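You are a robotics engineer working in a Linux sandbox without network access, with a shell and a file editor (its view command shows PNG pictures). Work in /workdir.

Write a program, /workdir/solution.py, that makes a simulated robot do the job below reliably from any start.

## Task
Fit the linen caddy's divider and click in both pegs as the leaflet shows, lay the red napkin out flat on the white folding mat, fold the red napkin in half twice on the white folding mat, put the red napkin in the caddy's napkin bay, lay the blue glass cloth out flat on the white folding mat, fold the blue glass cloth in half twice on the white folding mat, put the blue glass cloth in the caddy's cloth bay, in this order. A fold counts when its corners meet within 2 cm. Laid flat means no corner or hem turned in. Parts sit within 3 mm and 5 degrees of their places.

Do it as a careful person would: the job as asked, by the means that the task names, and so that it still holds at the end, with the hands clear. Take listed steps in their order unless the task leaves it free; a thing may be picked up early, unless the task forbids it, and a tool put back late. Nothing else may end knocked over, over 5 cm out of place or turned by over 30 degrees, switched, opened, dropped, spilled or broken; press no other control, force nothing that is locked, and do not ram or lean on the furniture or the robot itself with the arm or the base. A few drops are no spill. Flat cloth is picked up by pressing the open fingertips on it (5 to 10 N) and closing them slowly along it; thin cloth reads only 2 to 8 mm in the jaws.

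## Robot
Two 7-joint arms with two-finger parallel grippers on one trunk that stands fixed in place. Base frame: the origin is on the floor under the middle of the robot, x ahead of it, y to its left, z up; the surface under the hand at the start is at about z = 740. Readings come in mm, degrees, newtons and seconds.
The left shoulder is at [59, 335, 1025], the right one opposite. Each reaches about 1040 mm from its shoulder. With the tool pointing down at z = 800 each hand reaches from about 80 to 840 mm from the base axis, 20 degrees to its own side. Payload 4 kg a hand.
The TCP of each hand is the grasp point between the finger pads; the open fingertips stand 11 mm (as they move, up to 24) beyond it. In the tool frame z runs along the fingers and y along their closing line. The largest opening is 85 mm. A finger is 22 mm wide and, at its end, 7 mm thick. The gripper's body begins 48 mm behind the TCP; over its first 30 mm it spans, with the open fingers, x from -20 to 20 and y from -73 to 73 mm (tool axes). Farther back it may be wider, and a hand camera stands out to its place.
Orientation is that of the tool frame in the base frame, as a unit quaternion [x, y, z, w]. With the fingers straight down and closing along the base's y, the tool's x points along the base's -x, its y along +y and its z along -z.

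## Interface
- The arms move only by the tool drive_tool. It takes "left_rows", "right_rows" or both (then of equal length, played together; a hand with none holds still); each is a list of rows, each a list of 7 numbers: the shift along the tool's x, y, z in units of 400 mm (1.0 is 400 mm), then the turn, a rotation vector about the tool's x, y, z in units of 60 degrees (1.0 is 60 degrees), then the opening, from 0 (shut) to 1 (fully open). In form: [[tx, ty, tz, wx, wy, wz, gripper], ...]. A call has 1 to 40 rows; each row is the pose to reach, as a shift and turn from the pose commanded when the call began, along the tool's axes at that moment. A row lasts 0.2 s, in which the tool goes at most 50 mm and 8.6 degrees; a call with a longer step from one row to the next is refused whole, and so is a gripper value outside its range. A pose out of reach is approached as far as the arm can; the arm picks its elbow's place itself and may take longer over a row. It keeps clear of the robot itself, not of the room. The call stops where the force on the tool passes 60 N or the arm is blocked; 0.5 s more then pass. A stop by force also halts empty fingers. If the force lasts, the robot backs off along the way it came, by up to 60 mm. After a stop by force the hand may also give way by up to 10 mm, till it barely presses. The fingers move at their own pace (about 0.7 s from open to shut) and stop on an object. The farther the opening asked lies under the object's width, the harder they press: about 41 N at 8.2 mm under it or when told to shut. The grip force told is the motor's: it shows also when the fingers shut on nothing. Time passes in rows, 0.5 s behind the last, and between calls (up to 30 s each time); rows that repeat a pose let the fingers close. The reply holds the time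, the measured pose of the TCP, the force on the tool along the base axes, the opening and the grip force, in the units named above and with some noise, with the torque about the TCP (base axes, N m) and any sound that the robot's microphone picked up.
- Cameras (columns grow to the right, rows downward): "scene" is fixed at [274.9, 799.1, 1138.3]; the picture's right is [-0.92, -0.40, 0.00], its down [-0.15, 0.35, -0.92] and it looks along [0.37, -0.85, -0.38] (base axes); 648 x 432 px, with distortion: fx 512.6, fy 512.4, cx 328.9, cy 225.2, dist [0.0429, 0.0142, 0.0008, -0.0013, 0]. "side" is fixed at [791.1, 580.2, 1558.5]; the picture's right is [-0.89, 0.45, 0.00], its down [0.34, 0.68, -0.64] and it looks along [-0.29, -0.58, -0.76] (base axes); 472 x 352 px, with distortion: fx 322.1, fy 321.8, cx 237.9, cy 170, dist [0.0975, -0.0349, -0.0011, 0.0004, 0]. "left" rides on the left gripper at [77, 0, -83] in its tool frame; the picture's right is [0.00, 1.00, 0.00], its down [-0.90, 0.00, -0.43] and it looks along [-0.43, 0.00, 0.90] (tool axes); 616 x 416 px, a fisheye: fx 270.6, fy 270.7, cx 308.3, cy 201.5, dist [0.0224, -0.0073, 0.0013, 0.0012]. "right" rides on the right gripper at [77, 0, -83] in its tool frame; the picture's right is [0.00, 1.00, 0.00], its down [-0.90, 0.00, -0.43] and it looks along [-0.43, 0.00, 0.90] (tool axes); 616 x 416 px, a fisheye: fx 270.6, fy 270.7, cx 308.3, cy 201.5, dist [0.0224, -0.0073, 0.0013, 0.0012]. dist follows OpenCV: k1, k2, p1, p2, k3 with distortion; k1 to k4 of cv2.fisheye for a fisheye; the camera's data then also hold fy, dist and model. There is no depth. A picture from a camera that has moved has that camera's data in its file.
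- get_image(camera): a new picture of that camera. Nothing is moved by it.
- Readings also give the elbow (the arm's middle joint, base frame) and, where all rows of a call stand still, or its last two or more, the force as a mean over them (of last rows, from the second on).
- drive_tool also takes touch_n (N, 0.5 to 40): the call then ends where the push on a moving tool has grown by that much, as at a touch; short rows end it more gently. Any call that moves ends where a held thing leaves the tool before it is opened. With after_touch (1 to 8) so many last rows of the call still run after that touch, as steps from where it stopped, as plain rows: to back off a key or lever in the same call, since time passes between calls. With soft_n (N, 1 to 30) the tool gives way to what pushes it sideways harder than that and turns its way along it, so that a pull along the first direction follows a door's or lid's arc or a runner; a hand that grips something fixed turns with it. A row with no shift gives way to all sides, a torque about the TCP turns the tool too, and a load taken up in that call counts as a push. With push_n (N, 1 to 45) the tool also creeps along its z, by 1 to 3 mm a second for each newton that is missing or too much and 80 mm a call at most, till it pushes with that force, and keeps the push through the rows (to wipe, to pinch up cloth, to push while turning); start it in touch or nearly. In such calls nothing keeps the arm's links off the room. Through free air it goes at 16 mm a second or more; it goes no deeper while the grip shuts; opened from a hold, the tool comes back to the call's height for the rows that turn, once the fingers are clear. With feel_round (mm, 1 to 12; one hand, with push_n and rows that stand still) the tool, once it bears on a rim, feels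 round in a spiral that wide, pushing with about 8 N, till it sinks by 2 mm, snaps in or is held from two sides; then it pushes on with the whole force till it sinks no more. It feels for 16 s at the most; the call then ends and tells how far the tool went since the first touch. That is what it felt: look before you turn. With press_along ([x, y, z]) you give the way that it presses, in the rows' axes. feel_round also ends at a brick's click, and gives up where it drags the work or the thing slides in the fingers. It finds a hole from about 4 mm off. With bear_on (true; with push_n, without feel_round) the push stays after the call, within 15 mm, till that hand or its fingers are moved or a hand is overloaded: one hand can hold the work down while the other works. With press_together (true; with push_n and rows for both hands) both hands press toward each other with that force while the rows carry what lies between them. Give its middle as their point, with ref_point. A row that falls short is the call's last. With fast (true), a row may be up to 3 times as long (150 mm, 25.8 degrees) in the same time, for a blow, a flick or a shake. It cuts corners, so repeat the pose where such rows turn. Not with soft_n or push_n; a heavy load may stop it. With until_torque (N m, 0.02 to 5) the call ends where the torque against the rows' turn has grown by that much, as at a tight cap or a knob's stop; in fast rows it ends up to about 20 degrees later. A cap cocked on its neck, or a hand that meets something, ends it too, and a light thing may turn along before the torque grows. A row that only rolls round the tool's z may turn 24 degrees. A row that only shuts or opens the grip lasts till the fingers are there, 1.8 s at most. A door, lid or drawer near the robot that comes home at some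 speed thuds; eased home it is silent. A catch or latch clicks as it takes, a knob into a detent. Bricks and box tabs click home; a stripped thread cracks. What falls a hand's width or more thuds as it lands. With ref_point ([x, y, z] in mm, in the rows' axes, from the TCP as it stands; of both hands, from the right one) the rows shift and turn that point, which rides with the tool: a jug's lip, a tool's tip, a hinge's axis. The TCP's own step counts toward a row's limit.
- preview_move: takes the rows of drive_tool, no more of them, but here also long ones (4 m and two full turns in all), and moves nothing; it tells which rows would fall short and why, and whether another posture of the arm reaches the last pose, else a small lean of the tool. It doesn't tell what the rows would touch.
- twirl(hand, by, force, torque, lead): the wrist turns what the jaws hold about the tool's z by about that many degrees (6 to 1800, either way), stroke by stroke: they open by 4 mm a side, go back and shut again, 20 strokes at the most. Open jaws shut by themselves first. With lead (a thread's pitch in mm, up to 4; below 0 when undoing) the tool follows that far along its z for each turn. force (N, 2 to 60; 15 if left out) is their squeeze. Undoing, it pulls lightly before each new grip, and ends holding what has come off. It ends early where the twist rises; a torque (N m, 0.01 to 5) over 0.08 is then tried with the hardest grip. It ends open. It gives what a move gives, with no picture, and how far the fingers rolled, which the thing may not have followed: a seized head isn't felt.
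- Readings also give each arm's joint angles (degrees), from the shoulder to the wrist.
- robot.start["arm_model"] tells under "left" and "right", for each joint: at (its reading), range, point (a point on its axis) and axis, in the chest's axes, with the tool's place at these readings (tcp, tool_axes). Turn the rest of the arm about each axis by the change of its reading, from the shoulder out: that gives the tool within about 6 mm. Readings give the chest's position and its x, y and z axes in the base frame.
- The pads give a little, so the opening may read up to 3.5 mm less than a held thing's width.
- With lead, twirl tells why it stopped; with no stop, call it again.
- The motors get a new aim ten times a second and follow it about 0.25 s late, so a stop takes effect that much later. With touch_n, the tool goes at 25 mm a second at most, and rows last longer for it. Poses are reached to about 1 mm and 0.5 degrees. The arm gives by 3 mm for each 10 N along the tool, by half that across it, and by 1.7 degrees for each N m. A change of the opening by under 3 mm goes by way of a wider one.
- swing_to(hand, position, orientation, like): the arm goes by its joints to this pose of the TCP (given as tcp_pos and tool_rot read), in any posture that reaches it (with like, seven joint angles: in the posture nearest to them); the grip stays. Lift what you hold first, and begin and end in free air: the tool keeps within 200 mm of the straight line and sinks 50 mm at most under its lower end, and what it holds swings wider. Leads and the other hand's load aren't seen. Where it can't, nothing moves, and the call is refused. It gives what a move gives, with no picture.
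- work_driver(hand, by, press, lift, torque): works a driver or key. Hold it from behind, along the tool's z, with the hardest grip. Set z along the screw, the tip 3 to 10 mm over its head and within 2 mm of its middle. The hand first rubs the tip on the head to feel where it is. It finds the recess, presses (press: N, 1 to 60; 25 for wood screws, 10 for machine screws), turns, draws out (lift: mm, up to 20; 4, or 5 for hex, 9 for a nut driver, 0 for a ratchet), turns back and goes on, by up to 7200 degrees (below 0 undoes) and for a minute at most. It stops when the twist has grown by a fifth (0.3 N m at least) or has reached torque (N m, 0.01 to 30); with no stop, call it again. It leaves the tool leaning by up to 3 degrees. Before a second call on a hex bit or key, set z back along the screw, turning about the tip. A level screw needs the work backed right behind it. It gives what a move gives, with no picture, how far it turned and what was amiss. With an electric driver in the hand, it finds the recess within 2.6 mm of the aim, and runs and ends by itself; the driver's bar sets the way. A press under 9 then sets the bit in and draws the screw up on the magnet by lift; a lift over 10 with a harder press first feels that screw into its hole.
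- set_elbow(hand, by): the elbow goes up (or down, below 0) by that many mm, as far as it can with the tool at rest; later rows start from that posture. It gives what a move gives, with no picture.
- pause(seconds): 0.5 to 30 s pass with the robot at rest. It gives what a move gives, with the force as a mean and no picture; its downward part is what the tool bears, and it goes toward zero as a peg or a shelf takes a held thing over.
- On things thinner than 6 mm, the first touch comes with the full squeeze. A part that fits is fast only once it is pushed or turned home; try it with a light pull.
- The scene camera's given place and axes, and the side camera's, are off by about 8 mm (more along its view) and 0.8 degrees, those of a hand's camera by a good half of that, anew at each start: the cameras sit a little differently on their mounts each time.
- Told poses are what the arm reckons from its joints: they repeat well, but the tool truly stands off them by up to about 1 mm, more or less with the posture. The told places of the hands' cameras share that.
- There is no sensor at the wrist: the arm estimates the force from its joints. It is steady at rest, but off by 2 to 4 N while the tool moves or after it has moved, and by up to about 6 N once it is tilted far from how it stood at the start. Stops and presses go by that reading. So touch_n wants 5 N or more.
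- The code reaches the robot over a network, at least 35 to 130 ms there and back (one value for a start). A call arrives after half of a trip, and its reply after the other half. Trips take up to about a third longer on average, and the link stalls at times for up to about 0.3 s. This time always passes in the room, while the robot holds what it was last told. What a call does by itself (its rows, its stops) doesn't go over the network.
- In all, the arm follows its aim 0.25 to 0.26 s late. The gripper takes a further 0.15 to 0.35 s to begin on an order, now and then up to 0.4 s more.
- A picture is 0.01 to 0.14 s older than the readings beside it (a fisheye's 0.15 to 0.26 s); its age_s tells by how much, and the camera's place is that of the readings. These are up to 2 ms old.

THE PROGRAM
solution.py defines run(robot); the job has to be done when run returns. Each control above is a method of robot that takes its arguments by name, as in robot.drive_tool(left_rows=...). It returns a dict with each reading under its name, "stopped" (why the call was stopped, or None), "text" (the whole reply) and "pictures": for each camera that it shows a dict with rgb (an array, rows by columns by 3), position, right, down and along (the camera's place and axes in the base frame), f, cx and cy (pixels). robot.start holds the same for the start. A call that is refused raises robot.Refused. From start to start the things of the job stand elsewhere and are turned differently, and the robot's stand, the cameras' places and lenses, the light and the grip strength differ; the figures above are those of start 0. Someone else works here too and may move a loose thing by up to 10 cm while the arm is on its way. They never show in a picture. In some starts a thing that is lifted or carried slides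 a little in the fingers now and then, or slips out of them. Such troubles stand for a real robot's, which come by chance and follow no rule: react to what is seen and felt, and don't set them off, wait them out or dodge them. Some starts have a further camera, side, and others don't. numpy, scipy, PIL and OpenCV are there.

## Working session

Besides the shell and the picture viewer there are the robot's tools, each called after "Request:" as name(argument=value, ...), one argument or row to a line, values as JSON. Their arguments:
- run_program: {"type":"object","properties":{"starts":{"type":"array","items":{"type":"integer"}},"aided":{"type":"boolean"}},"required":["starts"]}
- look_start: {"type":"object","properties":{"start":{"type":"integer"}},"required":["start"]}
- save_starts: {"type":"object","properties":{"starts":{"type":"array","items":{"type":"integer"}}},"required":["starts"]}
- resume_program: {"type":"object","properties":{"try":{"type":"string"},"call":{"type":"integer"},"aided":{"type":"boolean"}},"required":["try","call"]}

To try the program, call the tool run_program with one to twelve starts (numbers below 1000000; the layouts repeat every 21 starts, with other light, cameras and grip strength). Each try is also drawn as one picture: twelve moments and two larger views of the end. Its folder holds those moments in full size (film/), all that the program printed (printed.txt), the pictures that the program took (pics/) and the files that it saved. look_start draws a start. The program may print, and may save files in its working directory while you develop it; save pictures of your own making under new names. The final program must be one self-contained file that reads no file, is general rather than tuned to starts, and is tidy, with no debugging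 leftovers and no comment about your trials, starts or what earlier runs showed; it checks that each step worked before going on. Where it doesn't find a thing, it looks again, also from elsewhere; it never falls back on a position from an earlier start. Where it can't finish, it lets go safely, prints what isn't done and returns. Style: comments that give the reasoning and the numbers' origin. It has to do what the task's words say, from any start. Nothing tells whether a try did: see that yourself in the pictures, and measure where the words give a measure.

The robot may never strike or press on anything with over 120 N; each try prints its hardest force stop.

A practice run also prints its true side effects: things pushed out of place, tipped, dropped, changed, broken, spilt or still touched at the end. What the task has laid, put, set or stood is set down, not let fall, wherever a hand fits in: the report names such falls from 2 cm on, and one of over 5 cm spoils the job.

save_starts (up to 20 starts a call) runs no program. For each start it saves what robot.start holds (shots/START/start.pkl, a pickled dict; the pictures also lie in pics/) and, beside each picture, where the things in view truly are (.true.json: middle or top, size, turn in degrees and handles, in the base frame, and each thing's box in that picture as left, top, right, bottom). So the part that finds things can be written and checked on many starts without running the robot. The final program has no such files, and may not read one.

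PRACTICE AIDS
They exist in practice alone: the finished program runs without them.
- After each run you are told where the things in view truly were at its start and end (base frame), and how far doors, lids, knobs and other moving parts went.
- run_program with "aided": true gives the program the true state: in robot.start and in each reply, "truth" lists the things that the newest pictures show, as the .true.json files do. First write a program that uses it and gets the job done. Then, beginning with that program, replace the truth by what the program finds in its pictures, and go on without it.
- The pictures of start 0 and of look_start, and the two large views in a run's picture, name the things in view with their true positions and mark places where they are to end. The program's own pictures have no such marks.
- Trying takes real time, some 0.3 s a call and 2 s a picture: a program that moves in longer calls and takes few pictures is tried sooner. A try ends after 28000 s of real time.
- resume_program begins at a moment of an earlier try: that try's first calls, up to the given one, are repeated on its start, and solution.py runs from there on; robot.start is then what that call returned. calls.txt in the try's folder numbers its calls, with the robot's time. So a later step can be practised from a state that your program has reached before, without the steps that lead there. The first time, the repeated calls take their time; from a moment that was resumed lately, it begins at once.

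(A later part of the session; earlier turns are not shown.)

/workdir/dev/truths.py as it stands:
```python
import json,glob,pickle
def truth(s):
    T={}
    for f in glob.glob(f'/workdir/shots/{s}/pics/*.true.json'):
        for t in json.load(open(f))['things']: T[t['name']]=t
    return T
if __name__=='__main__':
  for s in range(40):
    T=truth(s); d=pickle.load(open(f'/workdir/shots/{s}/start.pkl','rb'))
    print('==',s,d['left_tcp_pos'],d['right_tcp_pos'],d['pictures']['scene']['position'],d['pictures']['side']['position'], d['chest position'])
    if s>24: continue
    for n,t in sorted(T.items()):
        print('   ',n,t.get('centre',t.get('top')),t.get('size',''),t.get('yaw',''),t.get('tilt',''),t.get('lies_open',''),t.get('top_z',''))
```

```bash
cd /workdir; cat src/70_outline.py src/78_touch.py dev/devhead.py dev/e72.py dev/mk.sh
```

```text
# ---------------------------------------------------------------- seeing cloth

CLOTH_SIDES = {'red': np.array([290.0, 290.0]), 'blue': np.array([263.0, 303.0])}  # as they lie when laid out
TAUT_SIDES = {'red': np.array([297.0, 297.0]), 'blue': np.array([275.0, 310.0])}  # and when drawn straight

Vertex = collections.namedtuple('Vertex', 'index point inward angle')


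class Outline:
    """A cloth's outline from above: points 2 mm apart, counter-clockwise."""

    def __init__(self, rim, whole):
        self.whole = whole
        flat = rim[:, :2].astype(np.float32)
        if cv2.contourArea(flat, oriented=True) < 0:
            rim = rim[::-1]
        run = np.r_[0, np.cumsum(length(np.diff(rim, axis=0, append=rim[:1])))]
        self.rim = np.stack([np.interp(np.arange(0, run[-1], 2), run[:-1], values, period=run[-1]) for values in rim.T], -1)
        self.area = cv2.contourArea(flat)
        box = cv2.boxPoints(cv2.minAreaRect(flat))
        self.box = np.insert(box if cv2.contourArea(box, oriented=True) > 0 else box[::-1], 2, rim[0, 2], axis=1).astype(float)
        self.middle = self.box.mean(0)

    def vertices(self):
        """The convex bends of the outline, judged over 24 mm each way."""
        before, after = (np.roll(self.rim, shift, 0) - self.rim for shift in (12, -12))
        angles = np.where(np.cross(after, before)[:, 2] > 0, angle(before, after), 180)
        return [Vertex(k, self.rim[k], unit(unit(before[k]) + unit(after[k])), angles[k])
                for k in np.flatnonzero((angles == ndimage.minimum_filter1d(angles, 21, mode='wrap')) & (angles < 150))]

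    def stretch(self, first, last):
        return np.roll(self.rim, -first, 0)[:(last - first) % len(self.rim) + 1]

    def waviness(self, first, last):
        """How far the outline between two of its points strays from the straight line."""
        part = self.stretch(first, last)
        return length(np.cross(part - part[0], unit(part[-1] - part[0]))).max()

    def corners(self):
        """The four corners of a flat cloth, and how far short of each it ends.

        A corner is where its two hems would meet. Hems bow by 10 mm, so each is followed only near
        the corner, yet beyond the 25 mm that a pinched tip spoils."""
        def meeting(one, other):
            lines = []
            for part in (one, other):
                dx, dy, x, y = cv2.fitLine(part[:, :2].astype(np.float32), cv2.DIST_HUBER, 2, 0.01, 0.01).ravel()
                lines.append((dy, -dx, dx * y - dy * x))
            meet = np.cross(*lines)
            return at(meet / (meet[2] + 1e-9), self.box[0, 2])

        found = []
        for corner in self.box:
            rim = np.roll(self.rim, -int(length(self.rim - corner).argmin()), 0)
            point = meeting(rim[14:48], rim[-48:-14])
            found.append(point if length(point - corner) < 45 and angle(rim[40] - rim[14], rim[-40] - rim[-14]) < 115 else corner)
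        return np.array(found), np.array([length(self.rim - corner).min() for corner in found])

    def nearest(self, point):
        return int(length(self.rim - point).argmin())


def outline_in(cam, colour, centre, allowed, z=MAT_TOP + 2):
    """The largest patch of a colour where `allowed` holds, or None if it is too small for a cloth."""
    view = TopView(cam, centre, 330, z)
    patch = ((np.nan_to_num(shown(cam, colour, view.grid)) > 0.5) & allowed(view.grid)).astype(np.uint8)
    # The glass cloth's white stripes are 6 mm wide.
    patch = cv2.morphologyEx(patch, cv2.MORPH_CLOSE, cv2.getStructuringElement(cv2.MORPH_ELLIPSE, (13, 13)))
    patch = cv2.morphologyEx(patch, cv2.MORPH_OPEN, np.ones((3, 3)))
    rim = max(cv2.findContours(patch, cv2.RETR_EXTERNAL, cv2.CHAIN_APPROX_NONE)[0], key=cv2.contourArea, default=None)
    if rim is None or cv2.contourArea(rim) < 4000:
        return None
    columns, rows = rim[:, 0].T
    whole = ndimage.binary_erosion(view.seen, iterations=4)[rows, columns].all()
    return Outline(ndimage.gaussian_filter1d(view.points(rim[:, 0]), 1.5, axis=0, mode='wrap'), whole)


def see_cloth(bench, colour, around):
    """The cloth's outline from straight above. It is sought around a point first, then all over the table."""
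    bot = bench.bot

    def on_table(points):
        # The floor tiles, which are red too, show beyond the table's edge, 25 mm before the mat.
        x, y, _ = np.moveaxis((points - bench.mat) @ bench.mat_axes, -1, 0)
        for p in MASKS: x = np.where(length((points - p)[..., :2]) < 22, 999, x)  #DEV
        return (x > -MAT_HALF[0] - 22) & (x < 330) & (bench.caddy.local(points)[..., 1] < 95)

    for target in [around] + [bench.on_mat(x, y) for x, y in ((0, -350), (0, 0), (30, 290), (50, -620))]:
        for height in (420, 470, 500):
            hand = 'right' if target[1] < 130 else 'left'
            other = HANDS[hand == 'left']
            bot.travel({hand: bot.viewing(hand, target, height), other: bot.parked(other)}, rest=2)
            cam = bench.eyes.look(hand)
            outline = outline_in(cam, colour, target, on_table)
            sketch(bench, colour, cam, outline, target)  #DEV
            if outline is None:
                break
            if outline.whole and length((outline.middle - target)[:2]) < 130:
                return outline
            target = outline.middle
        else:
            return outline
    raise Setback('the %s cloth is not to be seen' % colour)


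# ---------------------------------------------------------------- fingertip work

FACE = grid(np.arange(-11, 12, 2), np.arange(-7, 8, 2), TIP)  # the end of the shut fingers, in the tool frame


def share_out(bench, regions, way):
    """Who works on each region (a list of points) with shut fingertips, and with which tool axes.

    Returns turns, each {hand: (index of the region, axes)}. Two hands work at once where they can."""
    def best(shares):
        cost, poses = min((plan(bench, {h: [Station(regions[k], closing, 0, 0.6, 2, 0, 0.02)] for h, k in shares.items()}, room=50)
                           for closing in (way, np.cross(UP, way))), key=lambda option: option[0])
        return cost, poses and {h: (k, poses[h][0][1]) for h, k in shares.items()}

    singles = [min((best({h: k}) for h in HANDS), key=lambda option: option[0]) for k in range(len(regions))]
    print('   share', [round(c) for c, _ in singles])  #DEV
    if max(cost for cost, _ in singles) > 150:
        raise Unreached('no fingertip gets there')
    options = [(sum(cost for cost, _ in singles) + 25, [turn for _, turn in singles])]
    if len(regions) == 2 and length(np.array(regions[0])[:, None] - regions[1]).min() > 170:
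        for order in itertools.permutations(range(2)):
            if (regions[order[0]][0] - regions[order[1]][0])[1] > -60:
                cost, together = best(dict(zip(HANDS, order)))
                options.append((cost, [together]))
    return min(options, key=lambda option: option[0])[1]


def touching(point, axes):
    """The TCP's place at which the shut fingertips stand on a point. Leaning, they touch with one edge."""
    face = FACE @ axes.T
    return point - at(face[face[:, 2] < face[:, 2].min() + LAYER / 2].mean(0), face[:, 2].min())


def approach(bench, poses):
    """Bring shut fingertips 28 mm over where they will touch, above any standing tip. A hand without work is parked."""
    bot = bench.bot
    above = {h: (place + 28 * UP, axes, 0) for h, (place, axes) in poses.items()}
    if all(length(bot.place(h) - above[h][0]) < 110 and np.abs(bot.axes(h) - above[h][1]).max() < 0.1 for h in above):
        bot.go({h: [(at(bot.place(h), above[h][0][2]), None, 0), above[h]] for h in above}, step=32)
    else:
        bot.travel({h: above.get(h) or bot.parked(h) for h in HANDS}, level=860, rest=1)


def lift_off(bench, hands):
    """The first millimetres go slowly: they take off the push, and with it the arm's sideways strain."""
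    bot = bench.bot
    bot.drive({h: [(bot.place(h) + rise * UP, bot.axes(h), 0) for rise in (2, 4, 12, 28)] for h in hands})


def nudge(bench, shifts, way, force):
    """Press a fingertip on the cloth at each point and slide it by its shift.

    The pads grip cloth better than the mat does, and the mat better than cloth, so only the top layer follows."""
    bot = bench.bot
    for turn in share_out(bench, [[point, point + shift] for point, shift in shifts], way):
        poses = {h: (touching(shifts[k][0], axes), axes) for h, (k, axes) in turn.items()}
        approach(bench, poses)
        count = min(2 + int(max(length(shifts[k][1]) for k, _ in turn.values()) / 4), 30)
        before = own_or_none(bench)  #DEV
        bot.drive({h: [(poses[h][0] + rise * UP + share * shifts[k][1], axes, 0)
                       for rise, share in [(16, 0)] + [(7, share) for share in np.r_[[0] * 4, np.linspace(0, 1, count), 1]]]
                   for h, (k, axes) in turn.items()}, push_n=force)
        lift_off(bench, turn)
        moved(bench, before, [shifts[k][1] for k, _ in turn.values()])  #DEV

# ---- dev helpers
import time, os, sys, json, pickle
np.set_printoptions(precision=1, suppress=True, linewidth=200)
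def show(b,h,tag=''):
    s=b.state; print(tag,h,'t',s['time_s'],'p',s[h+'_tcp_pos'],'F',s[h+'_contact_force'],'o',s[h+'_opening'],'gf',s[h+'_grasp_force'],'q',np.round(s[h+'_joint angles']).astype(int).tolist(), ('STOP '+s['stopped'][:90]) if s['stopped'] else '')
def truth(b,name):
    for t in b.state.get('truth',[]):
        if t['name']==name: return t
def T(b,N,tag=''):
    t=truth(b,N); print(tag,'t=%.1f'%b.state['time_s'],t and (np.array(t['own_corners']).astype(int).tolist(),t['lies_open'],t['top_z']))
def loadpic(f):
    c={k:(np.array(v) if isinstance(v,list) else v) for k,v in json.load(open(f.replace('.png','.json'))).items()}
    c['rgb']=cv2.imread(f)[...,::-1].copy(); return c
def ortho(c,x0,x1,y0,y1,z,res=1.0):
    xs=np.arange(x1,x0,-res); ys=np.arange(y1,y0,-res); X,Y=np.meshgrid(xs,ys,indexing='ij')
    uv=project(c,np.stack([X,Y,np.full_like(X,z)],-1)).astype(np.float32)
    return cv2.remap(c['rgb'],uv[...,0],uv[...,1],cv2.INTER_CUBIC)
_logf=None
def log(*a):
    global _logf
    if _logf is None: _logf=open('log.txt','w')
    _logf.write(' '.join(str(x) for x in a)+'\n'); _logf.flush()
_print=print
print=log
def tool_of(c):
    F=camera_axes(c); M=np.array([[0,1,0],[-.9,0,-.43],[-.43,0,.9]]).T; M/=np.linalg.norm(M,axis=0); R=F@np.linalg.inv(M); return c['position']-R@[77,0,-83],R
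def loadhand(f,err=None,g=85):
    c=loadpic(f); p,R=tool_of(c)
    if err is not None: c=remounted(c,err)
    c['free']=free_pixels(c,p,R,g); return c
_mounts={}
def tool_at(c,s,h):
    if (s,h) not in _mounts:
        st=pickle.load(open('/workdir/shots/%d/start.pkl'%s,'rb')); c0=st['pictures'][h]; R=Rotation.from_quat(st[h+'_tool_rot']).as_matrix()
        _mounts[s,h]=(R.T@(np.array(c0['position'])-st[h+'_tcp_pos']),R.T@camera_axes(c0),st[h+'_opening'])
    t,M,g=_mounts[s,h]; R=Rotation.from_matrix(camera_axes(c)@np.linalg.inv(M)).as_matrix(); return c['position']-R@t,R,g
def probe(bench,what,tag=''):
    b=bench.bot
    if 'truth' not in b.state: return
    n={'red':'red marker peg','blue':'blue marker peg','divider':'caddy divider'}[what]
    b.picture('scene'); t=truth(b,n); c=truth(b,'linen caddy')
    print('   TRUTH',tag,what,t and (t['centre'],t['yaw'],t['tilt']),'caddy',c and (c['centre'][:2],c['yaw']))
def log(*a,end='\n'):
    global _logf
    if _logf is None: _logf=open('log.txt','w')
    _logf.write(' '.join(str(x) for x in a)+end); _logf.flush()
print=log
_NAMES={'red':'red napkin','blue':'blue glass cloth'}
_n=[0]; _last={}
def cloth_truth(bench):
    t=truth(bench.bot,_NAMES[bench.colour]) if 'truth' in bench.bot.state else None
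    return t
def spreads(c):
    d=lambda i,j:int(np.linalg.norm(c[i]-c[j]))
    return [d(0,1),d(1,2),d(2,3),d(3,0),d(0,2),d(1,3)]
def cloth_probe(bench,tag):
    t=cloth_truth(bench)
    if t:
        c=np.array(t['own_corners']); print('  TRUTH',tag,'t=%.0f'%bench.bot.state['time_s'],(c-at(bench.mat,742)).astype(int).tolist(),'open',t['lies_open'],'top',int(t['top_z'])-742,'d',spreads(c))
def sketch(bench,colour,cam,outline,target):
    _n[0]+=1; bench.colour=colour
    v=TopView(cam,target,260,744,1.0); im=np.ascontiguousarray(v.rgb[::-1,::-1,::-1])
    px=lambda p:(int(round(519-(p[1]-v.origin[1]))),int(round(519-(p[0]-v.origin[0]))))
    t=cloth_truth(bench)
    if outline is not None:
        for p in outline.rim[::3]: cv2.circle(im,px(p),0,(0,255,0),-1)
    if t:
        for k,p in enumerate(t['own_corners']): cv2.circle(im,px(p),4,(0,255,255),1); cv2.putText(im,'%d:%d'%(k,p[2]-742),(px(p)[0]+5,px(p)[1]),0,0.5,(0,0,0),1)
    cv2.putText(im,'%d t%.0f %s'%(_n[0],bench.bot.state['time_s'],t and t['lies_open']),(5,25),0,0.8,(255,0,255),2)
    _last.update(im=im,px=px,name='look%02d.jpg'%_n[0]); cv2.imwrite(_last['name'],im)
    pickle.dump(dict(colour=colour,rim=outline and outline.rim,truth=t,mat=bench.mat,cam={k:x for k,x in cam.items() if k not in ('red','blue','white','grey','light')},tint=bench.eyes.tint[cam['hand']],target=target),open('look%02d.pkl'%_n[0],'wb'))
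    print('LOOK',_n[0],colour,outline and 'area %.2f box %s whole %s'%(outline.area/CLOTH_SIDES[colour].prod(),length(outline.box-np.roll(outline.box,1,0))[:2],outline.whole)); cloth_probe(bench,'')
def mark(bench,tag,grips,odds):
    t=cloth_truth(bench); near=[]
    for g in grips:
        cv2.arrowedLine(_last['im'],_last['px'](g.edge-g.outside*g.inward),_last['px'](g.edge+(g.width-g.outside)*g.inward),(255,0,255),2)
        if t: d=length((np.array(t['own_corners'])-g.edge)[:,:2]); o=np.array(t['own_corners'])[d.argmin()]-g.edge; near.append(('c%d'%d.argmin(),int(o@g.inward),int(o@np.cross(UP,g.inward)),'z%d'%(o[2]+g.edge[2]-742)))
    cv2.putText(_last['im'],tag,(5,510),0,0.7,(255,0,255),2); cv2.imwrite(_last['name'],_last['im'])
    print(' MOVE',tag,np.round(odds,2).tolist(),near)
def checkpoint(bench,tag):
    api=bench.bot.api; ov=bench.overview; al=bench.eyes.album; st=bench.bot.state
    bench.bot.api=None; bench.overview=[]; bench.eyes.album={h:[None]*8 for h in HANDS}; bench.bot.state={k:v for k,v in st.items() if k!='pictures'}
    d={k:v for k,v in bench.__dict__.items() if k not in ('bot','eyes','caddy')}
    pickle.dump(dict(empty=bench.bot.empty,bench=d,caddy=bench.caddy.__dict__,error=bench.eyes.error,tint=bench.eyes.tint,arm_model=st['arm_model']),open('bench.pkl','wb'))
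    bench.bot.api=api; bench.overview=ov; bench.eyes.album=al; bench.bot.state=st
    print('CHECKPOINT',tag,'t',st['time_s'],'real %.0f'%(time.time()-_t0),'cpu %.0f'%time.process_time())
_t0=time.time()
def restored(robot,folder):
    d=pickle.load(open('/workdir/runs/%s/bench.pkl'%folder,'rb')); robot.start.setdefault('arm_model',d['arm_model']); robot.start.setdefault('pictures',{})
    bench=Bench(robot); bench.__dict__.update(d['bench']); bench.caddy=Caddy.__new__(Caddy); bench.caddy.__dict__.update(d['caddy'])
    bench.bot.empty=d.get('empty',bench.bot.empty); bench.eyes.error,bench.eyes.tint=d['error'],d['tint']; bench.eyes.album={h:[None]*8 for h in HANDS}
    return bench
def own(bench): return np.array(cloth_truth(bench)['own_corners'])
def joints(bench,tag=''): print('   q',tag,{h[0]:np.round(bench.bot.state[h+'_joint angles']).astype(int).tolist() for h in HANDS})
def in_jaws(bench,hands):
    t=cloth_truth(bench); out=''
    if t:
        for h in hands:
            d=(np.array(t['own_corners'])-bench.bot.tips(h))@bench.bot.axes(h); o=np.argsort(length(d))
            for k in [o[0]]+[j for j in o[1:] if length(d[j])<45]: out+=' %s:c%d%s'%(h[0],k,(d[k]*[1,1,-1]).round().astype(int).tolist())
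    return out
def START():
    import re
    m=re.search(r'start(\d+)',os.getcwd()); return int(m.group(1)) if m else -1
P=dict(short=2,drag_x=-30,until=260,tipW=32,wider=9,press=12,stow='spine',spineW=46,iron=1.5,ironF=8,beyond=True,first=(50,38,2.2),second=[(50,42,4)],level1=8,level2=12,fsmooth=True)
def defects(bench,corners,gaps):
    t=cloth_truth(bench)
    if t is None or corners is None: return
    out=''
    for k,c in enumerate(np.array(t['own_corners'])):
        j=length((corners-c)[:,:2]).argmin(); u=unit(corners.mean(0)-corners[j]); d=c-corners[j]; m=corners[j]-bench.mat
        out+=' c%d%s%s(in %.0f side %.0f z %.0f gap %.0f)'%(k,'NF'[int(m[0]>0)],'RL'[int(m[1]>0)],d@u,d@np.cross(UP,u),c[2]-742,gaps[j])
    print('  DEFECTS',out,'d',spreads(np.array(t['own_corners']))[:4],'open',t['lies_open'])
def jaw_pictures(bench,hands,tag):
    if 'truth' not in bench.bot.state: return
    for h in hands:
        cam=bench.eyes.look(h); _n.append(0); b=bench.bot
        d=(own(bench)-b.tips(h))@b.axes(h)*[1,1,-1]
        pickle.dump(dict(cam={k:x for k,x in cam.items() if k not in ('red','blue','white','grey','light')},tint=bench.eyes.tint[h],colour=bench.colour,d=d,o=b.opening(h),tag=tag),open('jaw%02d.pkl'%len(_n),'wb'))
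def close_up(bench,point,tag):
    if 'truth' not in bench.bot.state: return
    h='left' if point[1]>bench.mat[1] else 'right'
    try:
        bench.alone(h); cam=bench.eyes.view(h,point,190)
    except Setback: return
    pickle.dump(dict(cam={k:x for k,x in cam.items() if k not in ('red','blue','white','grey','light')},tint=bench.eyes.tint[h],colour=bench.colour,corners=own(bench),point=point),open('close_%s.pkl'%tag,'wb'))
ROUNDS=14
MASKS=[]
def report(bench,tag,outline):
    t=cloth_truth(bench); c,g=outline.corners(); out='%s t=%.0f sides %s'%(tag,bench.bot.state['time_s'],length(c-np.roll(c,1,0)).round().astype(int).tolist())
    if t:
        T=np.array(t['own_corners']); D=length((T[:,None]-T)[...,:2]); Z=(T[:,2]-742).astype(int).tolist()
        if tag=='ONCE':
            pr=min(([(0,1),(3,2)],[(0,3),(1,2)]),key=lambda pr:sum(D[p] for p in pr)); out+=' ERR %s'%[(p,(T[p[1]]-T[p[0]]).round().astype(int).tolist()) for p in pr]
        else: out+=' SPREAD xy %.0f 3d %.0f %s'%(D.max(),length(T[:,None]-T).max(),(T-T.mean(0))[:,:2].round().astype(int).tolist())
        out+=' z %s top %d'%(Z,t['top_z']-742)
    if tag=='STOWED': L=bench.caddy.local(outline.rim)-bench.caddy.local(bench.caddy.bay(bench.colour)); out+=' in bay %s %s'%(L.min(0)[:2].round(),L.max(0)[:2].round())
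    print(out); checkpoint(bench,tag)
P.update(short=2,first=(20,40,2.2),second=[(20,41,3.6),(22,42,3.6)],level1=5,level2=9,stow='hem',stowW=42,stowalong=22,stowdrop=4.5)
_L={}
def layers(bench,grips,way):
    """note which corners a fold moves"""
    t=cloth_truth(bench)
    if not t: return
    c=own(bench); order=np.argsort(c@way)
    if t['lies_open']>0.7:
        _L.clear(); _L['first']=way; _L['pairs']={}
        for h,g in grips.items():
            top=min(order[:2],key=lambda k:length(c[k]-g.edge)); side=np.cross(UP,way); side=side*np.sign(side@(c[top]-c.mean(0)))
            _L['pairs'][h]=(top,max(order[2:],key=lambda k:c[k]@side),side)
    elif 'pairs' in _L:
        _L['second']=way; a,b=sorted(_L['pairs'].values(),key=lambda p:-p[2]@way); _L['stack']=[a[1],a[0],b[0],b[1]]
def report(bench,tag,outline):
    t=cloth_truth(bench); c,g=outline.corners(); out='%s t=%.0f sides %s'%(tag,bench.bot.state['time_s'],length(c-np.roll(c,1,0)).round().astype(int).tolist())
    if t and 'pairs' in _L:
        T=np.array(t['own_corners']); D=length((T[:,None]-T)[...,:2]); Z=(T[:,2]-742).astype(int)
        if tag=='ONCE':
            for h,(a,b,side) in sorted(_L['pairs'].items()): d=T[a]-T[b]; out+=' %s(ahead %.0f in %.0f z %d/%d)'%(h[0],d@_L['first'],-d@side,Z[a],Z[b])
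        elif 'stack' in _L:
            S=_L['stack']; out+=' SPREAD xy %.0f 3d %.0f'%(D.max(),length(T[:,None]-T).max())
            ax=np.array([_L['second'],_L['first']]) if tag=='TWICE' else np.eye(3)[:2]
            out+=' L2-4 %s z %s'%(((T[S[1:]]-T[S[0]])@ax.T).round().astype(int).tolist(),Z[S].tolist())
        out+=' top %d'%(t['top_z']-742)
    if tag=='STOWED': L=bench.caddy.local(outline.rim)-bench.caddy.local(bench.caddy.bay(bench.colour)); out+=' in bay %s %s'%(L.min(0)[:2].round(),L.max(0)[:2].round())
    print(out); checkpoint(bench,tag)
def cs(bench, tag):
    if not cloth_truth(bench): return
    T = own(bench) - at(bench.mat, 742); print(' ', tag, 't%.0f' % bench.bot.state['time_s'], T.round().astype(int).tolist(), 'top', int(cloth_truth(bench)['top_z'] - 742), 'd', spreads(T), 'open', cloth_truth(bench)['lies_open'])
def snap(bench, tag, cams=('scene', 'side')):
    for c in cams:
        try: cv2.imwrite('snap%02d_%s_%s.png' % (len(_n), tag, c), bench.bot.picture(c)['rgb'][..., ::-1])
        except Exception as e: pass
    _n.append(0)
def own_or_none(bench): return own(bench) if cloth_truth(bench) else None
def moved(bench, before, shifts):
    if before is not None: print('   nudged', [s[:2].round().astype(int).tolist() for s in shifts], '->', (own(bench) - before).round().astype(int).tolist())
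def felt(bench, asked, heights):
    T = own_or_none(bench); out = ''
    for h, (point, inwards) in asked.items():
        out += ' | %s %.1f F%.0f' % (h[0], heights[h], bench.bot.force(h)[2])
        if T is not None and len(inwards): out += ' %s' % [int(min((point - c) @ n for n in inwards)) for c in T if length((c - point)[:2]) < 90]
    print('   felt', out)
P.update(nudgeF=5)
ROUNDS=30
P.update(first=(20,40,10,2.2),second=[(22,41,7,3.3),(18,42,8,3.6)],stand1=23,stand2=17,level1=6,level2=9,press=12,press2=15,trial=1,peels=1,closed=1,until=330)
P.update(cap=500)
def caddy_probe(bench):
    c=truth(bench.bot,'linen caddy')
    if c:
        print('   caddy seen', (bench.caddy.middle+0*bench.caddy.y)[:2].round(1), '%.1f'%bearing(bench.caddy.x), 'true', c['centre'][:2], c['yaw'], bench.pegged)
DROPS=[]
def dev_drop(bench,hand,what):
    for d in DROPS:
        if d[0]==what:
            DROPS.remove(d); b=bench.bot; print('DEV DROP',d)
            b.move(hand,b.place(hand)+np.array(d[1],float), turn(UP,d[2])@b.axes(hand)); b.drive({hand:[(b.place(hand)+[k*8,0,k*3],b.axes(hand),40) for k in range(5)]}); b.pause(1)
            raise Setback('it slid from the fingers')
def own_or_none(bench): return own(bench) if getattr(bench,'colour',None) and cloth_truth(bench) else None

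def dev_drop(bench,hand,what):
    for d in DROPS:
        if d[0]==what:
            DROPS.remove(d); b=bench.bot; print('DEV DROP',d)
            p=b.place(hand)+np.array(d[1],float); R=b.arm[hand].eased([p],turn([0,1,0],d[3] if len(d)>3 else 0)@turn(UP,d[2])@b.axes(hand))
            b.move(hand,p,R); b.drive({hand:[(b.place(hand)+[-k*8,0,k*3],b.axes(hand),40) for k in range(5)]}); b.pause(1)
            raise Setback('it slid from the fingers')
def stack(bench, tag):
    t=cloth_truth(bench)
    if not t or 'pairs' not in _L: return
    T=np.array(t['own_corners']); Z=(T[:,2]-742).astype(int); out='   %s t%.0f'%(tag,bench.bot.state['time_s'])
    if 'stack' not in _L:
        for h,(a,b,side) in sorted(_L['pairs'].items()): d=T[a]-T[b]; out+=' %s(ahead %.0f in %.0f z %d/%d)'%(h[0],d@_L['first'],-d@side,Z[a],Z[b])
    else:
        S=_L['stack']; ax=np.array([_L['second'],_L['first']])
        out+=' SPREAD 3d %.0f L2-4 %s z %s'%(length(T[:,None]-T).max(),((T[S[1:]]-T[S[0]])@ax.T).round().astype(int).tolist(),Z[S].tolist())
    print(out)
def close_up(bench,point,tag):
    if 'truth' not in bench.bot.state: return
    h='left' if point[1]>bench.mat[1]+50 else 'right'
    try:
        bench.alone(h); cam=bench.eyes.view(h,at(point,744),150)
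    except Setback: return
    pickle.dump(dict(cam={k:x for k,x in cam.items() if k not in ('red','blue','white','grey','light')},tint=bench.eyes.tint[h],colour=bench.colour,corners=own(bench),point=point,L=dict(_L)),open('close_%s%d.pkl'%(tag,bench.bot.state['time_s']),'wb'))
P.update(first=((32,32),(17,17),4),second=((32,40),(16,30),0),give=8,pitch=20,level1=5,level2=8,prefer=30,aligns=2,closeups=True,press2=12)
import traceback
def setup(robot):
    bench=Bench(robot); bench.survey(); bot=bench.bot
    allt={x['name']:x for x in list(robot.start['truth'])+list(bench.bot.state['truth'])}
    t=allt.get('parts holder') or allt['caddy divider']; c=np.array(t['centre']); a=heading(t['yaw'])
    if t['name']!='parts holder': c=c-[17,0,0]
    bench.holder=[(c-75*a,c+75*a,35,HOLDER_TOP),(c+[17,0,0]-94*a,c+[17,0,0]+94*a,12,804)]
    for n,x in allt.items():
        if 'peg' in n:
            p=np.array(x['centre'])
            if np.all(np.abs(p-bench.mat)[:2]<205):
                h='left' if p[1]>bench.mat[1] else 'right'; bench.alone(h)
                place,axes=bot.arm[h].easy(at(p,748),0,TIP)
                bot.travel({h:(place+45*UP,axes,60)}); bot.go({h:[(place,axes,60),(place,axes,0)]},rest=3)
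                try: bot.travel({h:(*bot.arm[h].easy(np.array([bench.mat[0]-80,bench.mat[1]+480 if h=='left' else -720,790]),0,TIP),None)})
                except Setback: pass
                bot.go({h:[(None,None,60)]},rest=1); bot.move(h,bot.place(h)+80*UP)
            else: MASKS.append(p)
    return bench
def rest_of(bench, colour, outline):
    outline, ways, apart = fold_twice(bench, colour, outline); print('APART', apart)
    ways = stow(bench, colour, outline, ways); stack(bench, 'free')
    outline = see_cloth(bench, colour, bench.caddy.bay(colour)); report(bench, 'STOWED', outline)
def run(robot):
    bench = setup(robot); k = START() // 21
    colour = 'blue' if k % 2 else 'red'; bench.colour = colour
    if colour == 'blue': P['drag_x'] = 90
    P.update(until=330, prefer=70 if START()%21 in (3,4,13,19,20) else -20 if START()%21 in (0,2,10,11) else 0)
    print(colour)
    try:
        outline = lay_flat(bench, colour, bench.on_mat(0, -350)); checkpoint(bench, 'flat'); cs(bench, 'FLAT')
        rest_of(bench, colour, outline)
    except Setback as e: print('SETBACK', e)
    except Exception: print(traceback.format_exc())
#!/bin/bash
# mk.sh experiment.py -> solution.py (library + dev helpers + experiment); also dev/lib.py
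cd /workdir
cat src/[1-8]*.py dev/devhead.py > dev/lib.py
[ -n "$1" ] && cat dev/lib.py "$1" > solution.py && python3 -m py_compile solution.py
exit 0
```

```bash
cd /workdir; for d in runs/072*; do echo "== $d"; sed -n '/FLAT/,$p' $d/log.txt | grep -v "CHECKPOINT\|TRUTH\|LOOK\|^   q \|ways\|share\|elbow" | cut -c1-230 | sed -n '/fold options.*/,$p' | awk '/fold options/{n++} n>=2' ; done; ls runs/072*2*/ | head -40
```

```text
== runs/072_start2271
== runs/072_start2293
== runs/072_start2323
  fold options [(326.0, 'lr'), (23.0, 'rl')] -90
 MOVE fold [32, 40] [('c2', -2, 0, 'z5'), ('c1', 102, 96, 'z5')]
  pinched [('r', 'W32', 'lean0', 1.3), ('l', 'W40', 'lean-20', 2.1)]  r:c2[-1, 1, 0] r:c1[-3, 0, 2] l:c1[-62, -67, -27]
  left behind? 0.00 of 45  r:c2[-1, 0, 0] r:c1[-4, 0, 3] l:c1[-90, -43, -27]
  over pitch [20, 18] lean [0, -26]  r:c2[-1, 1, -1] r:c1[-3, 0, 3] r:c3[5, 18, -2] r:c0[0, 20, -2] l:c1[-66, 59, -66]
   held t315 SPREAD 3d 22 L2-4 [[-5, 2], [-12, -13], [-10, -15]] z [1, 1, 8, 13]
   laid t319 SPREAD 3d 22 L2-4 [[-6, 2], [-10, -9], [-19, -8]] z [1, 1, 5, 8]
TWICE t=333 sides [145, 155, 149, 156] SPREAD xy 21 3d 22 L2-4 [[-6, 2], [-10, -9], [-19, -8]] z [1, 1, 5, 8] top 22
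  smoothed -12 [('r', 'lean0', 'z-3.2', 72.0, [-5.0, 3.0, 10.0])] 
TWICE t=348 sides [145, 155, 152, 156] SPREAD xy 20 3d 21 L2-4 [[-6, 2], [-8, -7], [-18, -8]] z [1, 1, 5, 7] top 23
   over [-1.0, 3.0]
APART 3.089005891561108
  stow options [6, 3] aside 11
 MOVE stow [50] [('c1', 138, 54, 'z7')]
  pinched [('r', 'W50', 'lean0', 6.8)]  r:c1[54, 94, -21]
   hanging t368 SPREAD 3d 61 L2-4 [[4, -19], [28, -18], [34, -33]] z [23, 27, 46, 61]
   down t373 SPREAD 3d 39 L2-4 [[-4, -13], [-19, -12], [-30, -24]] z [3, 4, 7, 9]
   free t376 SPREAD 3d 38 L2-4 [[-4, -13], [-19, -12], [-29, -24]] z [3, 4, 7, 9]
STOWED t=381 sides [150, 155, 153, 163] SPREAD xy 38 3d 38 L2-4 [[-13, 4], [-12, 19], [-24, 29]] z [3, 4, 7, 9] top 34 in bay [-78. -71.] [82. 89.]
== runs/072_start2350
== runs/072_start2372
== runs/072_start2381
  fold options [(70.0, 'lr'), (136.0, 'rl')] -90
 MOVE fold [32, 40] [('c0', 0, 0, 'z5'), ('c0', 91, -96, 'z5')]
  pinched [('l', 'W32', 'lean-12', 1.5), ('r', 'W40', 'lean-7', 1.9)]  l:c1[0, 1, 4] l:c0[3, 28, -10] r:c1[-67, 56, -3]
  left behind? 0.00 of 45  l:c1[0, 0, 3] r:c1[-93, 29, -6]
  over pitch [19, 20] lean [-15, -7]  l:c1[0, 0, 4] l:c2[4, -16, -2] l:c3[0, -16, -6] r:c1[-69, -72, -30]
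   held t358 SPREAD 3d 156 L2-4 [[-3, 4], [-10, -7], [-131, -83]] z [3, 6, 18, 21]
   laid t362 SPREAD 3d 157 L2-4 [[-3, 4], [-5, -4], [-131, -84]] z [2, 5, 6, 20]
TWICE t=376 sides [145, 140, 150, 149] SPREAD xy 156 3d 157 L2-4 [[-3, 4], [-5, -4], [-131, -84]] z [2, 5, 6, 20] top 33
  smoothed -12 [('l', 'lean0', 'z-3.1', 71.4, [4.0, 2.0, 9.0])] 
TWICE t=393 sides [148, 140, 150, 149] SPREAD xy 155 3d 156 L2-4 [[-3, 5], [1, -3], [-131, -83]] z [2, 5, 5, 20] top 33
   over [2.0, 1.0]
APART 2.1269161256120777
  stow options [1, 51] aside -6
 MOVE stow [50] [('c0', 14, 19, 'z20')]
  pinched [('l', 'W50', 'lean0', 4.6)]  l:c0[7, 2, 16]
   hanging t417 SPREAD 3d 168 L2-4 [[8, 2], [26, -4], [4, -73]] z [31, 41, 38, 182]
   down t421 SPREAD 3d 143 L2-4 [[-5, 5], [3, -5], [-118, -75]] z [4, 6, 6, 34]
   free t424 SPREAD 3d 152 L2-4 [[-5, 5], [3, -5], [-131, -73]] z [4, 6, 6, 31]
STOWED t=427 sides [152, 138, 161, 147] SPREAD xy 150 3d 153 L2-4 [[-5, 5], [5, -3], [73, 131]] z [4, 6, 6, 32] top 35 in bay [-76. -67.] [74. 94.]
== runs/072_start2394
  fold options [(36.0, 'lr'), (74.0, 'rl')] -90
 MOVE fold [32, 40] [('c1', -3, -2, 'z2'), ('c2', 101, -97, 'z4')]
  pinched [('l', 'W32', 'lean-11', 1.6), ('r', 'W40', 'lean-4', 2.0)]  l:c1[-1, 0, 3] l:c2[-5, 0, 4] r:c2[-68, 68, 3]
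  left behind? 0.00 of 45  l:c1[-1, 0, 3] l:c2[-5, 1, 3] r:c2[-95, 43, 3]
  over pitch [20, 21] lean [-11, -4]  l:c1[-2, 0, 3] l:c2[-6, 0, 4] l:c3[-2, -12, -9] l:c0[1, -24, 1] r:c2[-86, -64, -25]
   held t347 SPREAD 3d 25 L2-4 [[6, 14], [-7, -3], [-4, -5]] z [1, 6, 16, 18]
   laid t350 SPREAD 3d 17 L2-4 [[7, 14], [7, -2], [5, 0]] z [0, 4, 9, 6]
TWICE t=359 sides [157, 147, 137, 151] SPREAD xy 16 3d 17 L2-4 [[7, 14], [7, -2], [5, 0]] z [0, 4, 9, 6] top 25
  smoothed -12 [('l', 'lean0', 'z-2.9', 71.0, [1.0, 3.0, 9.0])] 
TWICE t=377 sides [159, 148, 138, 151] SPREAD xy 16 3d 18 L2-4 [[7, 14], [14, 4], [6, 5]] z [0, 3, 11, 4] top 24
   over [13.0, 4.0]
APART 13.577000190228532
  stow options [2, 26] aside -7
 MOVE stow [50] [('c3', 139, -55, 'z0')]
  pinched [('l', 'W50', 'lean0', 2.3)]  l:c3[-56, 90, -28]
   hanging t401 SPREAD 3d 25 L2-4 [[-4, 13], [10, 15], [2, 12]] z [39, 36, 45, 60]
   down t405 SPREAD 3d 21 L2-4 [[6, 15], [-1, 9], [-15, 14]] z [3, 7, 13, 7]
   free t408 SPREAD 3d 21 L2-4 [[6, 15], [-1, 9], [-15, 14]] z [3, 7, 13, 7]
STOWED t=412 sides [151, 157, 148, 132] SPREAD xy 21 3d 21 L2-4 [[-15, -6], [-9, 1], [-14, 15]] z [3, 7, 13, 7] top 41 in bay [-81. -66.] [73. 94.]
== runs/072_start2417
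  fold options [(69.0, 'lr'), (92.0, 'rl')] -90
 MOVE fold [32, 40] [('c2', 0, 0, 'z8'), ('c2', 96, -88, 'z8')]
  pinched [('l', 'W32', 'lean-16', 0.0), ('r', 'W40', 'lean-15', 2.9)]  l:c3[9, 24, -13] l:c2[4, 27, -11] r:c2[-74, 58, -38]
  pinched [('l', 'W41', 'lean-16', 2.0)]  l:c2[0, 0, 1] l:c3[6, 4, -6]
  left behind? 0.00 of 45  l:c2[1, 0, 1] l:c3[6, 5, -8] r:c2[-84, 41, -19]
  over pitch [19, 19] lean [-15, -15]  l:c2[2, 0, 1] l:c3[6, 4, -7] l:c1[13, -10, 2] l:c0[-3, -12, -12] r:c3[-61, -61, -48]
   held t295 SPREAD 3d 21 L2-4 [[-12, 15], [-11, 1], [-17, -3]] z [1, 10, 16, 9]
   laid t299 SPREAD 3d 30 L2-4 [[-10, 16], [3, 16], [-19, -1]] z [1, 3, 1, 13]
TWICE t=312 sides [161, 154, 153, 143] SPREAD xy 28 3d 30 L2-4 [[-10, 16], [3, 16], [-19, -1]] z [1, 3, 1, 13] top 31
  smoothed -12 [('l', 'lean0', 'z-2.7', 71.6, [2.0, 4.0, 9.0])] 
TWICE t=330 sides [163, 155, 155, 141] SPREAD xy 20 3d 22 L2-4 [[-10, 17], [4, 18], [-12, 10]] z [1, 1, 1, 14] top 30
   over [4.0, 11.0]
APART 11.644861201678745
  stow options [1, 76] aside -5
 MOVE stow [50] [('c3', 144, -52, 'z14')]
  pinched [('l', 'W50', 'lean0', 3.5)]  l:c3[-55, 95, -14]
   hanging t354 SPREAD 3d 39 L2-4 [[12, 7], [15, 7], [24, 8]] z [41, 59, 47, 71]
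   down t358 SPREAD 3d 27 L2-4 [[-14, 8], [1, 11], [-22, 9]] z [3, 3, 3, 15]
   free t361 SPREAD 3d 27 L2-4 [[-13, 8], [2, 11], [-22, 9]] z [3, 3, 3, 15]
STOWED t=363 sides [160, 134, 171, 151] SPREAD xy 24 3d 27 L2-4 [[-8, 13], [-11, -2], [-9, 22]] z [3, 3, 3, 15] top 37 in bay [-69. -70.] [80. 95.]
== runs/072_start2446
  fold options [(58.0, 'lr'), (556.0, 'rl')] -90
 MOVE fold [32, 40] [('c0', -3, 1, 'z3'), ('c1', 90, -104, 'z2')]
  pinched [('l', 'W32', 'lean-15', 0.0), ('r', 'W40', 'lean-7', 1.9)]  l:c1[3, 22, -8] l:c0[-3, 24, -7] r:c0[-102, 52, -18]
  pinched [('l', 'W41', 'lean-15', 1.6)]  l:c0[-5, 0, -1] l:c1[6, 25, -12]
  left behind? 0.00 of 45  l:c0[-5, 0, 0] r:c0[-99, 23, -7]
  over pitch [18, 20] lean [-22, -7]  l:c0[-6, 0, 0] l:c2[-4, -10, -15] l:c3[16, -10, 5] r:c0[-75, -76, -32]
   held t336 SPREAD 3d 118 L2-4 [[-16, 21], [-6, -1], [-113, -33]] z [1, 11, 18, 14]
   laid t340 SPREAD 3d 139 L2-4 [[-16, 22], [17, 9], [-115, -33]] z [1, 10, 4, 15]
TWICE t=354 sides [158, 159, 148, 144] SPREAD xy 139 3d 139 L2-4 [[-16, 22], [17, 9], [-115, -33]] z [1, 10, 4, 15] top 26
  smoothed -11 [('r', 'lean0', 'z-5.3', 72.3, [3.0, 0.0, 8.0])] 
  (left the tool, going on)
TWICE t=368 sides [164, 161, 146, 143] SPREAD xy 145 3d 146 L2-4 [[-16, 22], [24, 10], [-115, -33]] z [1, 9, 1, 15] top 26
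   over [21.0, 6.0]
APART 21.82403870473722
  stow options [0, 27] aside 1
 MOVE stow [50] [('c1', 22, -25, 'z15')]
  pinched [('l', 'W50', 'lean0', 3.2)]  l:c1[-22, 3, 21]
   hanging t391 SPREAD 3d 168 L2-4 [[15, 17], [21, 16], [17, -34]] z [43, 66, 36, 196]
   down t396 SPREAD 3d 142 L2-4 [[-18, 16], [10, 14], [-116, -43]] z [3, 7, 5, 37]
   free t398 SPREAD 3d 154 L2-4 [[-18, 16], [10, 14], [-133, -38]] z [3, 7, 5, 26]
STOWED t=402 sides [157, 153, 143, 142] SPREAD xy 152 3d 154 L2-4 [[-16, 18], [-14, -10], [38, 133]] z [3, 7, 5, 26] top 31 in bay [-84. -70.] [77. 93.]
== runs/072_start2468
  fold options [(162.0, 'lr'), (280.0, 'rl')] -90
SETBACK the arms would not reach
== runs/072_start2483
  fold options [(180.0, 'lr'), (inf, 'rl')] -90
SETBACK the arms would not reach
== runs/072_start2516
runs/072_start2271/:
calls.txt
film
film.png
log.txt
look01.jpg
look01.pkl
look02.jpg
look02.pkl
look03.jpg
look03.pkl
look04.jpg
look04.pkl
look05.jpg
look05.pkl
look06.jpg
look06.pkl
look07.jpg
look07.pkl
look08.jpg
look08.pkl
look09.jpg
look09.pkl
pics
printed.txt
solution.py

runs/072_start2293/:
calls.txt
film
film.png
log.txt
look01.jpg
look01.pkl
look02.jpg
look02.pkl
look03.jpg
look03.pkl
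look04.jpg
look04.pkl
```

```bash
cd /workdir; cat dev/fake.py dev/f11.py
```

```text
"""A kinematic stand-in for the robot: checks that the planning code runs, and the poses' slack."""
import sys,pickle; sys.path.insert(0,'/workdir/dev')
import numpy as np, lib
from lib import *
from truths import truth as true_things
print=lib.print=lib._print
VERB=[True]
class Api:
    Refused=KeyError
    def __init__(s,start):
        s.start=pickle.load(open('/workdir/shots/%d/start.pkl'%start,'rb')); s.st=dict(s.start); s.worst=(1e9,1e9); s.bot=None
    def drive_tool(s,left_rows=None,right_rows=None,**k):
        P={}
        for h,rows in (('left',left_rows),('right',right_rows)):
            p,R=np.array(s.st[h+'_tcp_pos']),Rotation.from_quat(s.st[h+'_tool_rot']).as_matrix()
            if rows is None: P[h]=[(p,R)]*40; continue
            P[h]=[(p+R@np.array(r[:3])*400,R@Rotation.from_rotvec(np.radians(np.array(r[3:6])*60)).as_matrix()) for r in rows]
            s.st[h+'_tcp_pos']=P[h][-1][0].tolist(); s.st[h+'_tool_rot']=Rotation.from_matrix(P[h][-1][1]).as_quat().tolist(); s.st[h+'_opening']=max(rows[-1][6]*85,2)
        sl=min(s.bot.arm[h].slack(*q) for h in P for q in P[h]); g=min(s.bot.gap(a,b) for a,b in zip(P['left'],P['right']))
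        if sl<-10 and VERB[0]:
            import traceback
            h,k=min(((h,k) for h in P for k in range(len(P[h]))),key=lambda a:s.bot.arm[a[0]].slack(*P[a[0]][a[1]]))
            y,l=yaw_and_lean(P[h][k][1]); print('   slack',round(sl),h,k,len(P[h]),P[h][k][0].round(),round(y),l[:2].round(),[f.name+':%d'%f.lineno for f in traceback.extract_stack()[-5:-2]],s.bot.arm[h].posture(*P[h][k]).round())
        s.worst=(min(s.worst[0],sl),min(s.worst[1],g)); s.st['time_s']+=0.5+0.2*len(left_rows or right_rows)
        return dict(s.st,stopped=None)
    def preview_move(s,**k): return dict(text='every row is in reach')
    def pause(s,seconds): return dict(s.st,stopped=None)
def fake(start):
    api=Api(start); b=Bench(api); api.bot=b.bot; t=true_things(start)
    b.mat=np.array(t['white folding mat']['top']); b.mat_axes=np.eye(3)
    b.caddy=Caddy(b.mat+[-61,399.2,38],b.mat+[139,399.2,38]); h=b.mat+[207,0,0]
    b.holder=[(h-[0,75,0],h+[0,75,0],35,HOLDER_TOP)]; b.colour='red'
    b.bot.raise_elbows=lambda hands:False; b.bot.wound=lambda h:False; home(b); return b,api
def home(b):
    api=b.bot.api
    for h,pose in (('left',b.bot.parked('left')),('right',b.bot.viewing('right',b.mat,330))):
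        api.st[h+'_tcp_pos']=pose[0].tolist(); api.st[h+'_tool_rot']=Rotation.from_matrix(pose[1]).as_quat().tolist()
    b.bot.state.update(api.st); api.worst=(1e9,1e9)
def rect(b,x0,x1,y0,y1):
    c=[b.on_mat(*p,744) for p in ((x0,y0),(x1,y0),(x1,y1),(x0,y1))]
    return Outline(np.concatenate([np.linspace(c[k-1],c[k],100,endpoint=False) for k in range(4)]),True)

lib.mark=lambda *a:print('MOVE',a[1])
lib.stretch=lambda b,l:length(b.bot.tips('left')-b.bot.tips('right'))
from fake import *
import time
for s in (1,3,0,4,5,10,11,17,16):
    b,api=fake(s); o=rect(b,-149,149,-155,143); t=time.time()
    print('start',s,b.mat)
    first,second=fold_ways(b,o); print('  chosen',round(bearing(first)),round(bearing(second)),'%.1fs'%(time.time()-t))
    for opt in (fold_options(b,o,first),fold_options(b,halved(o,first),second,first)):
        c,g,p,w=min(opt,key=lambda o:o[0])
        print('    ',round(c),[(h,'lean',round(lean_of(p[h][0][1])),round(lean_of(p[h][-1][1])),'pitch',round(np.degrees(np.arcsin(-p[h][-1][1][:,2]@w[h])))) for h in g] if p else None)
```

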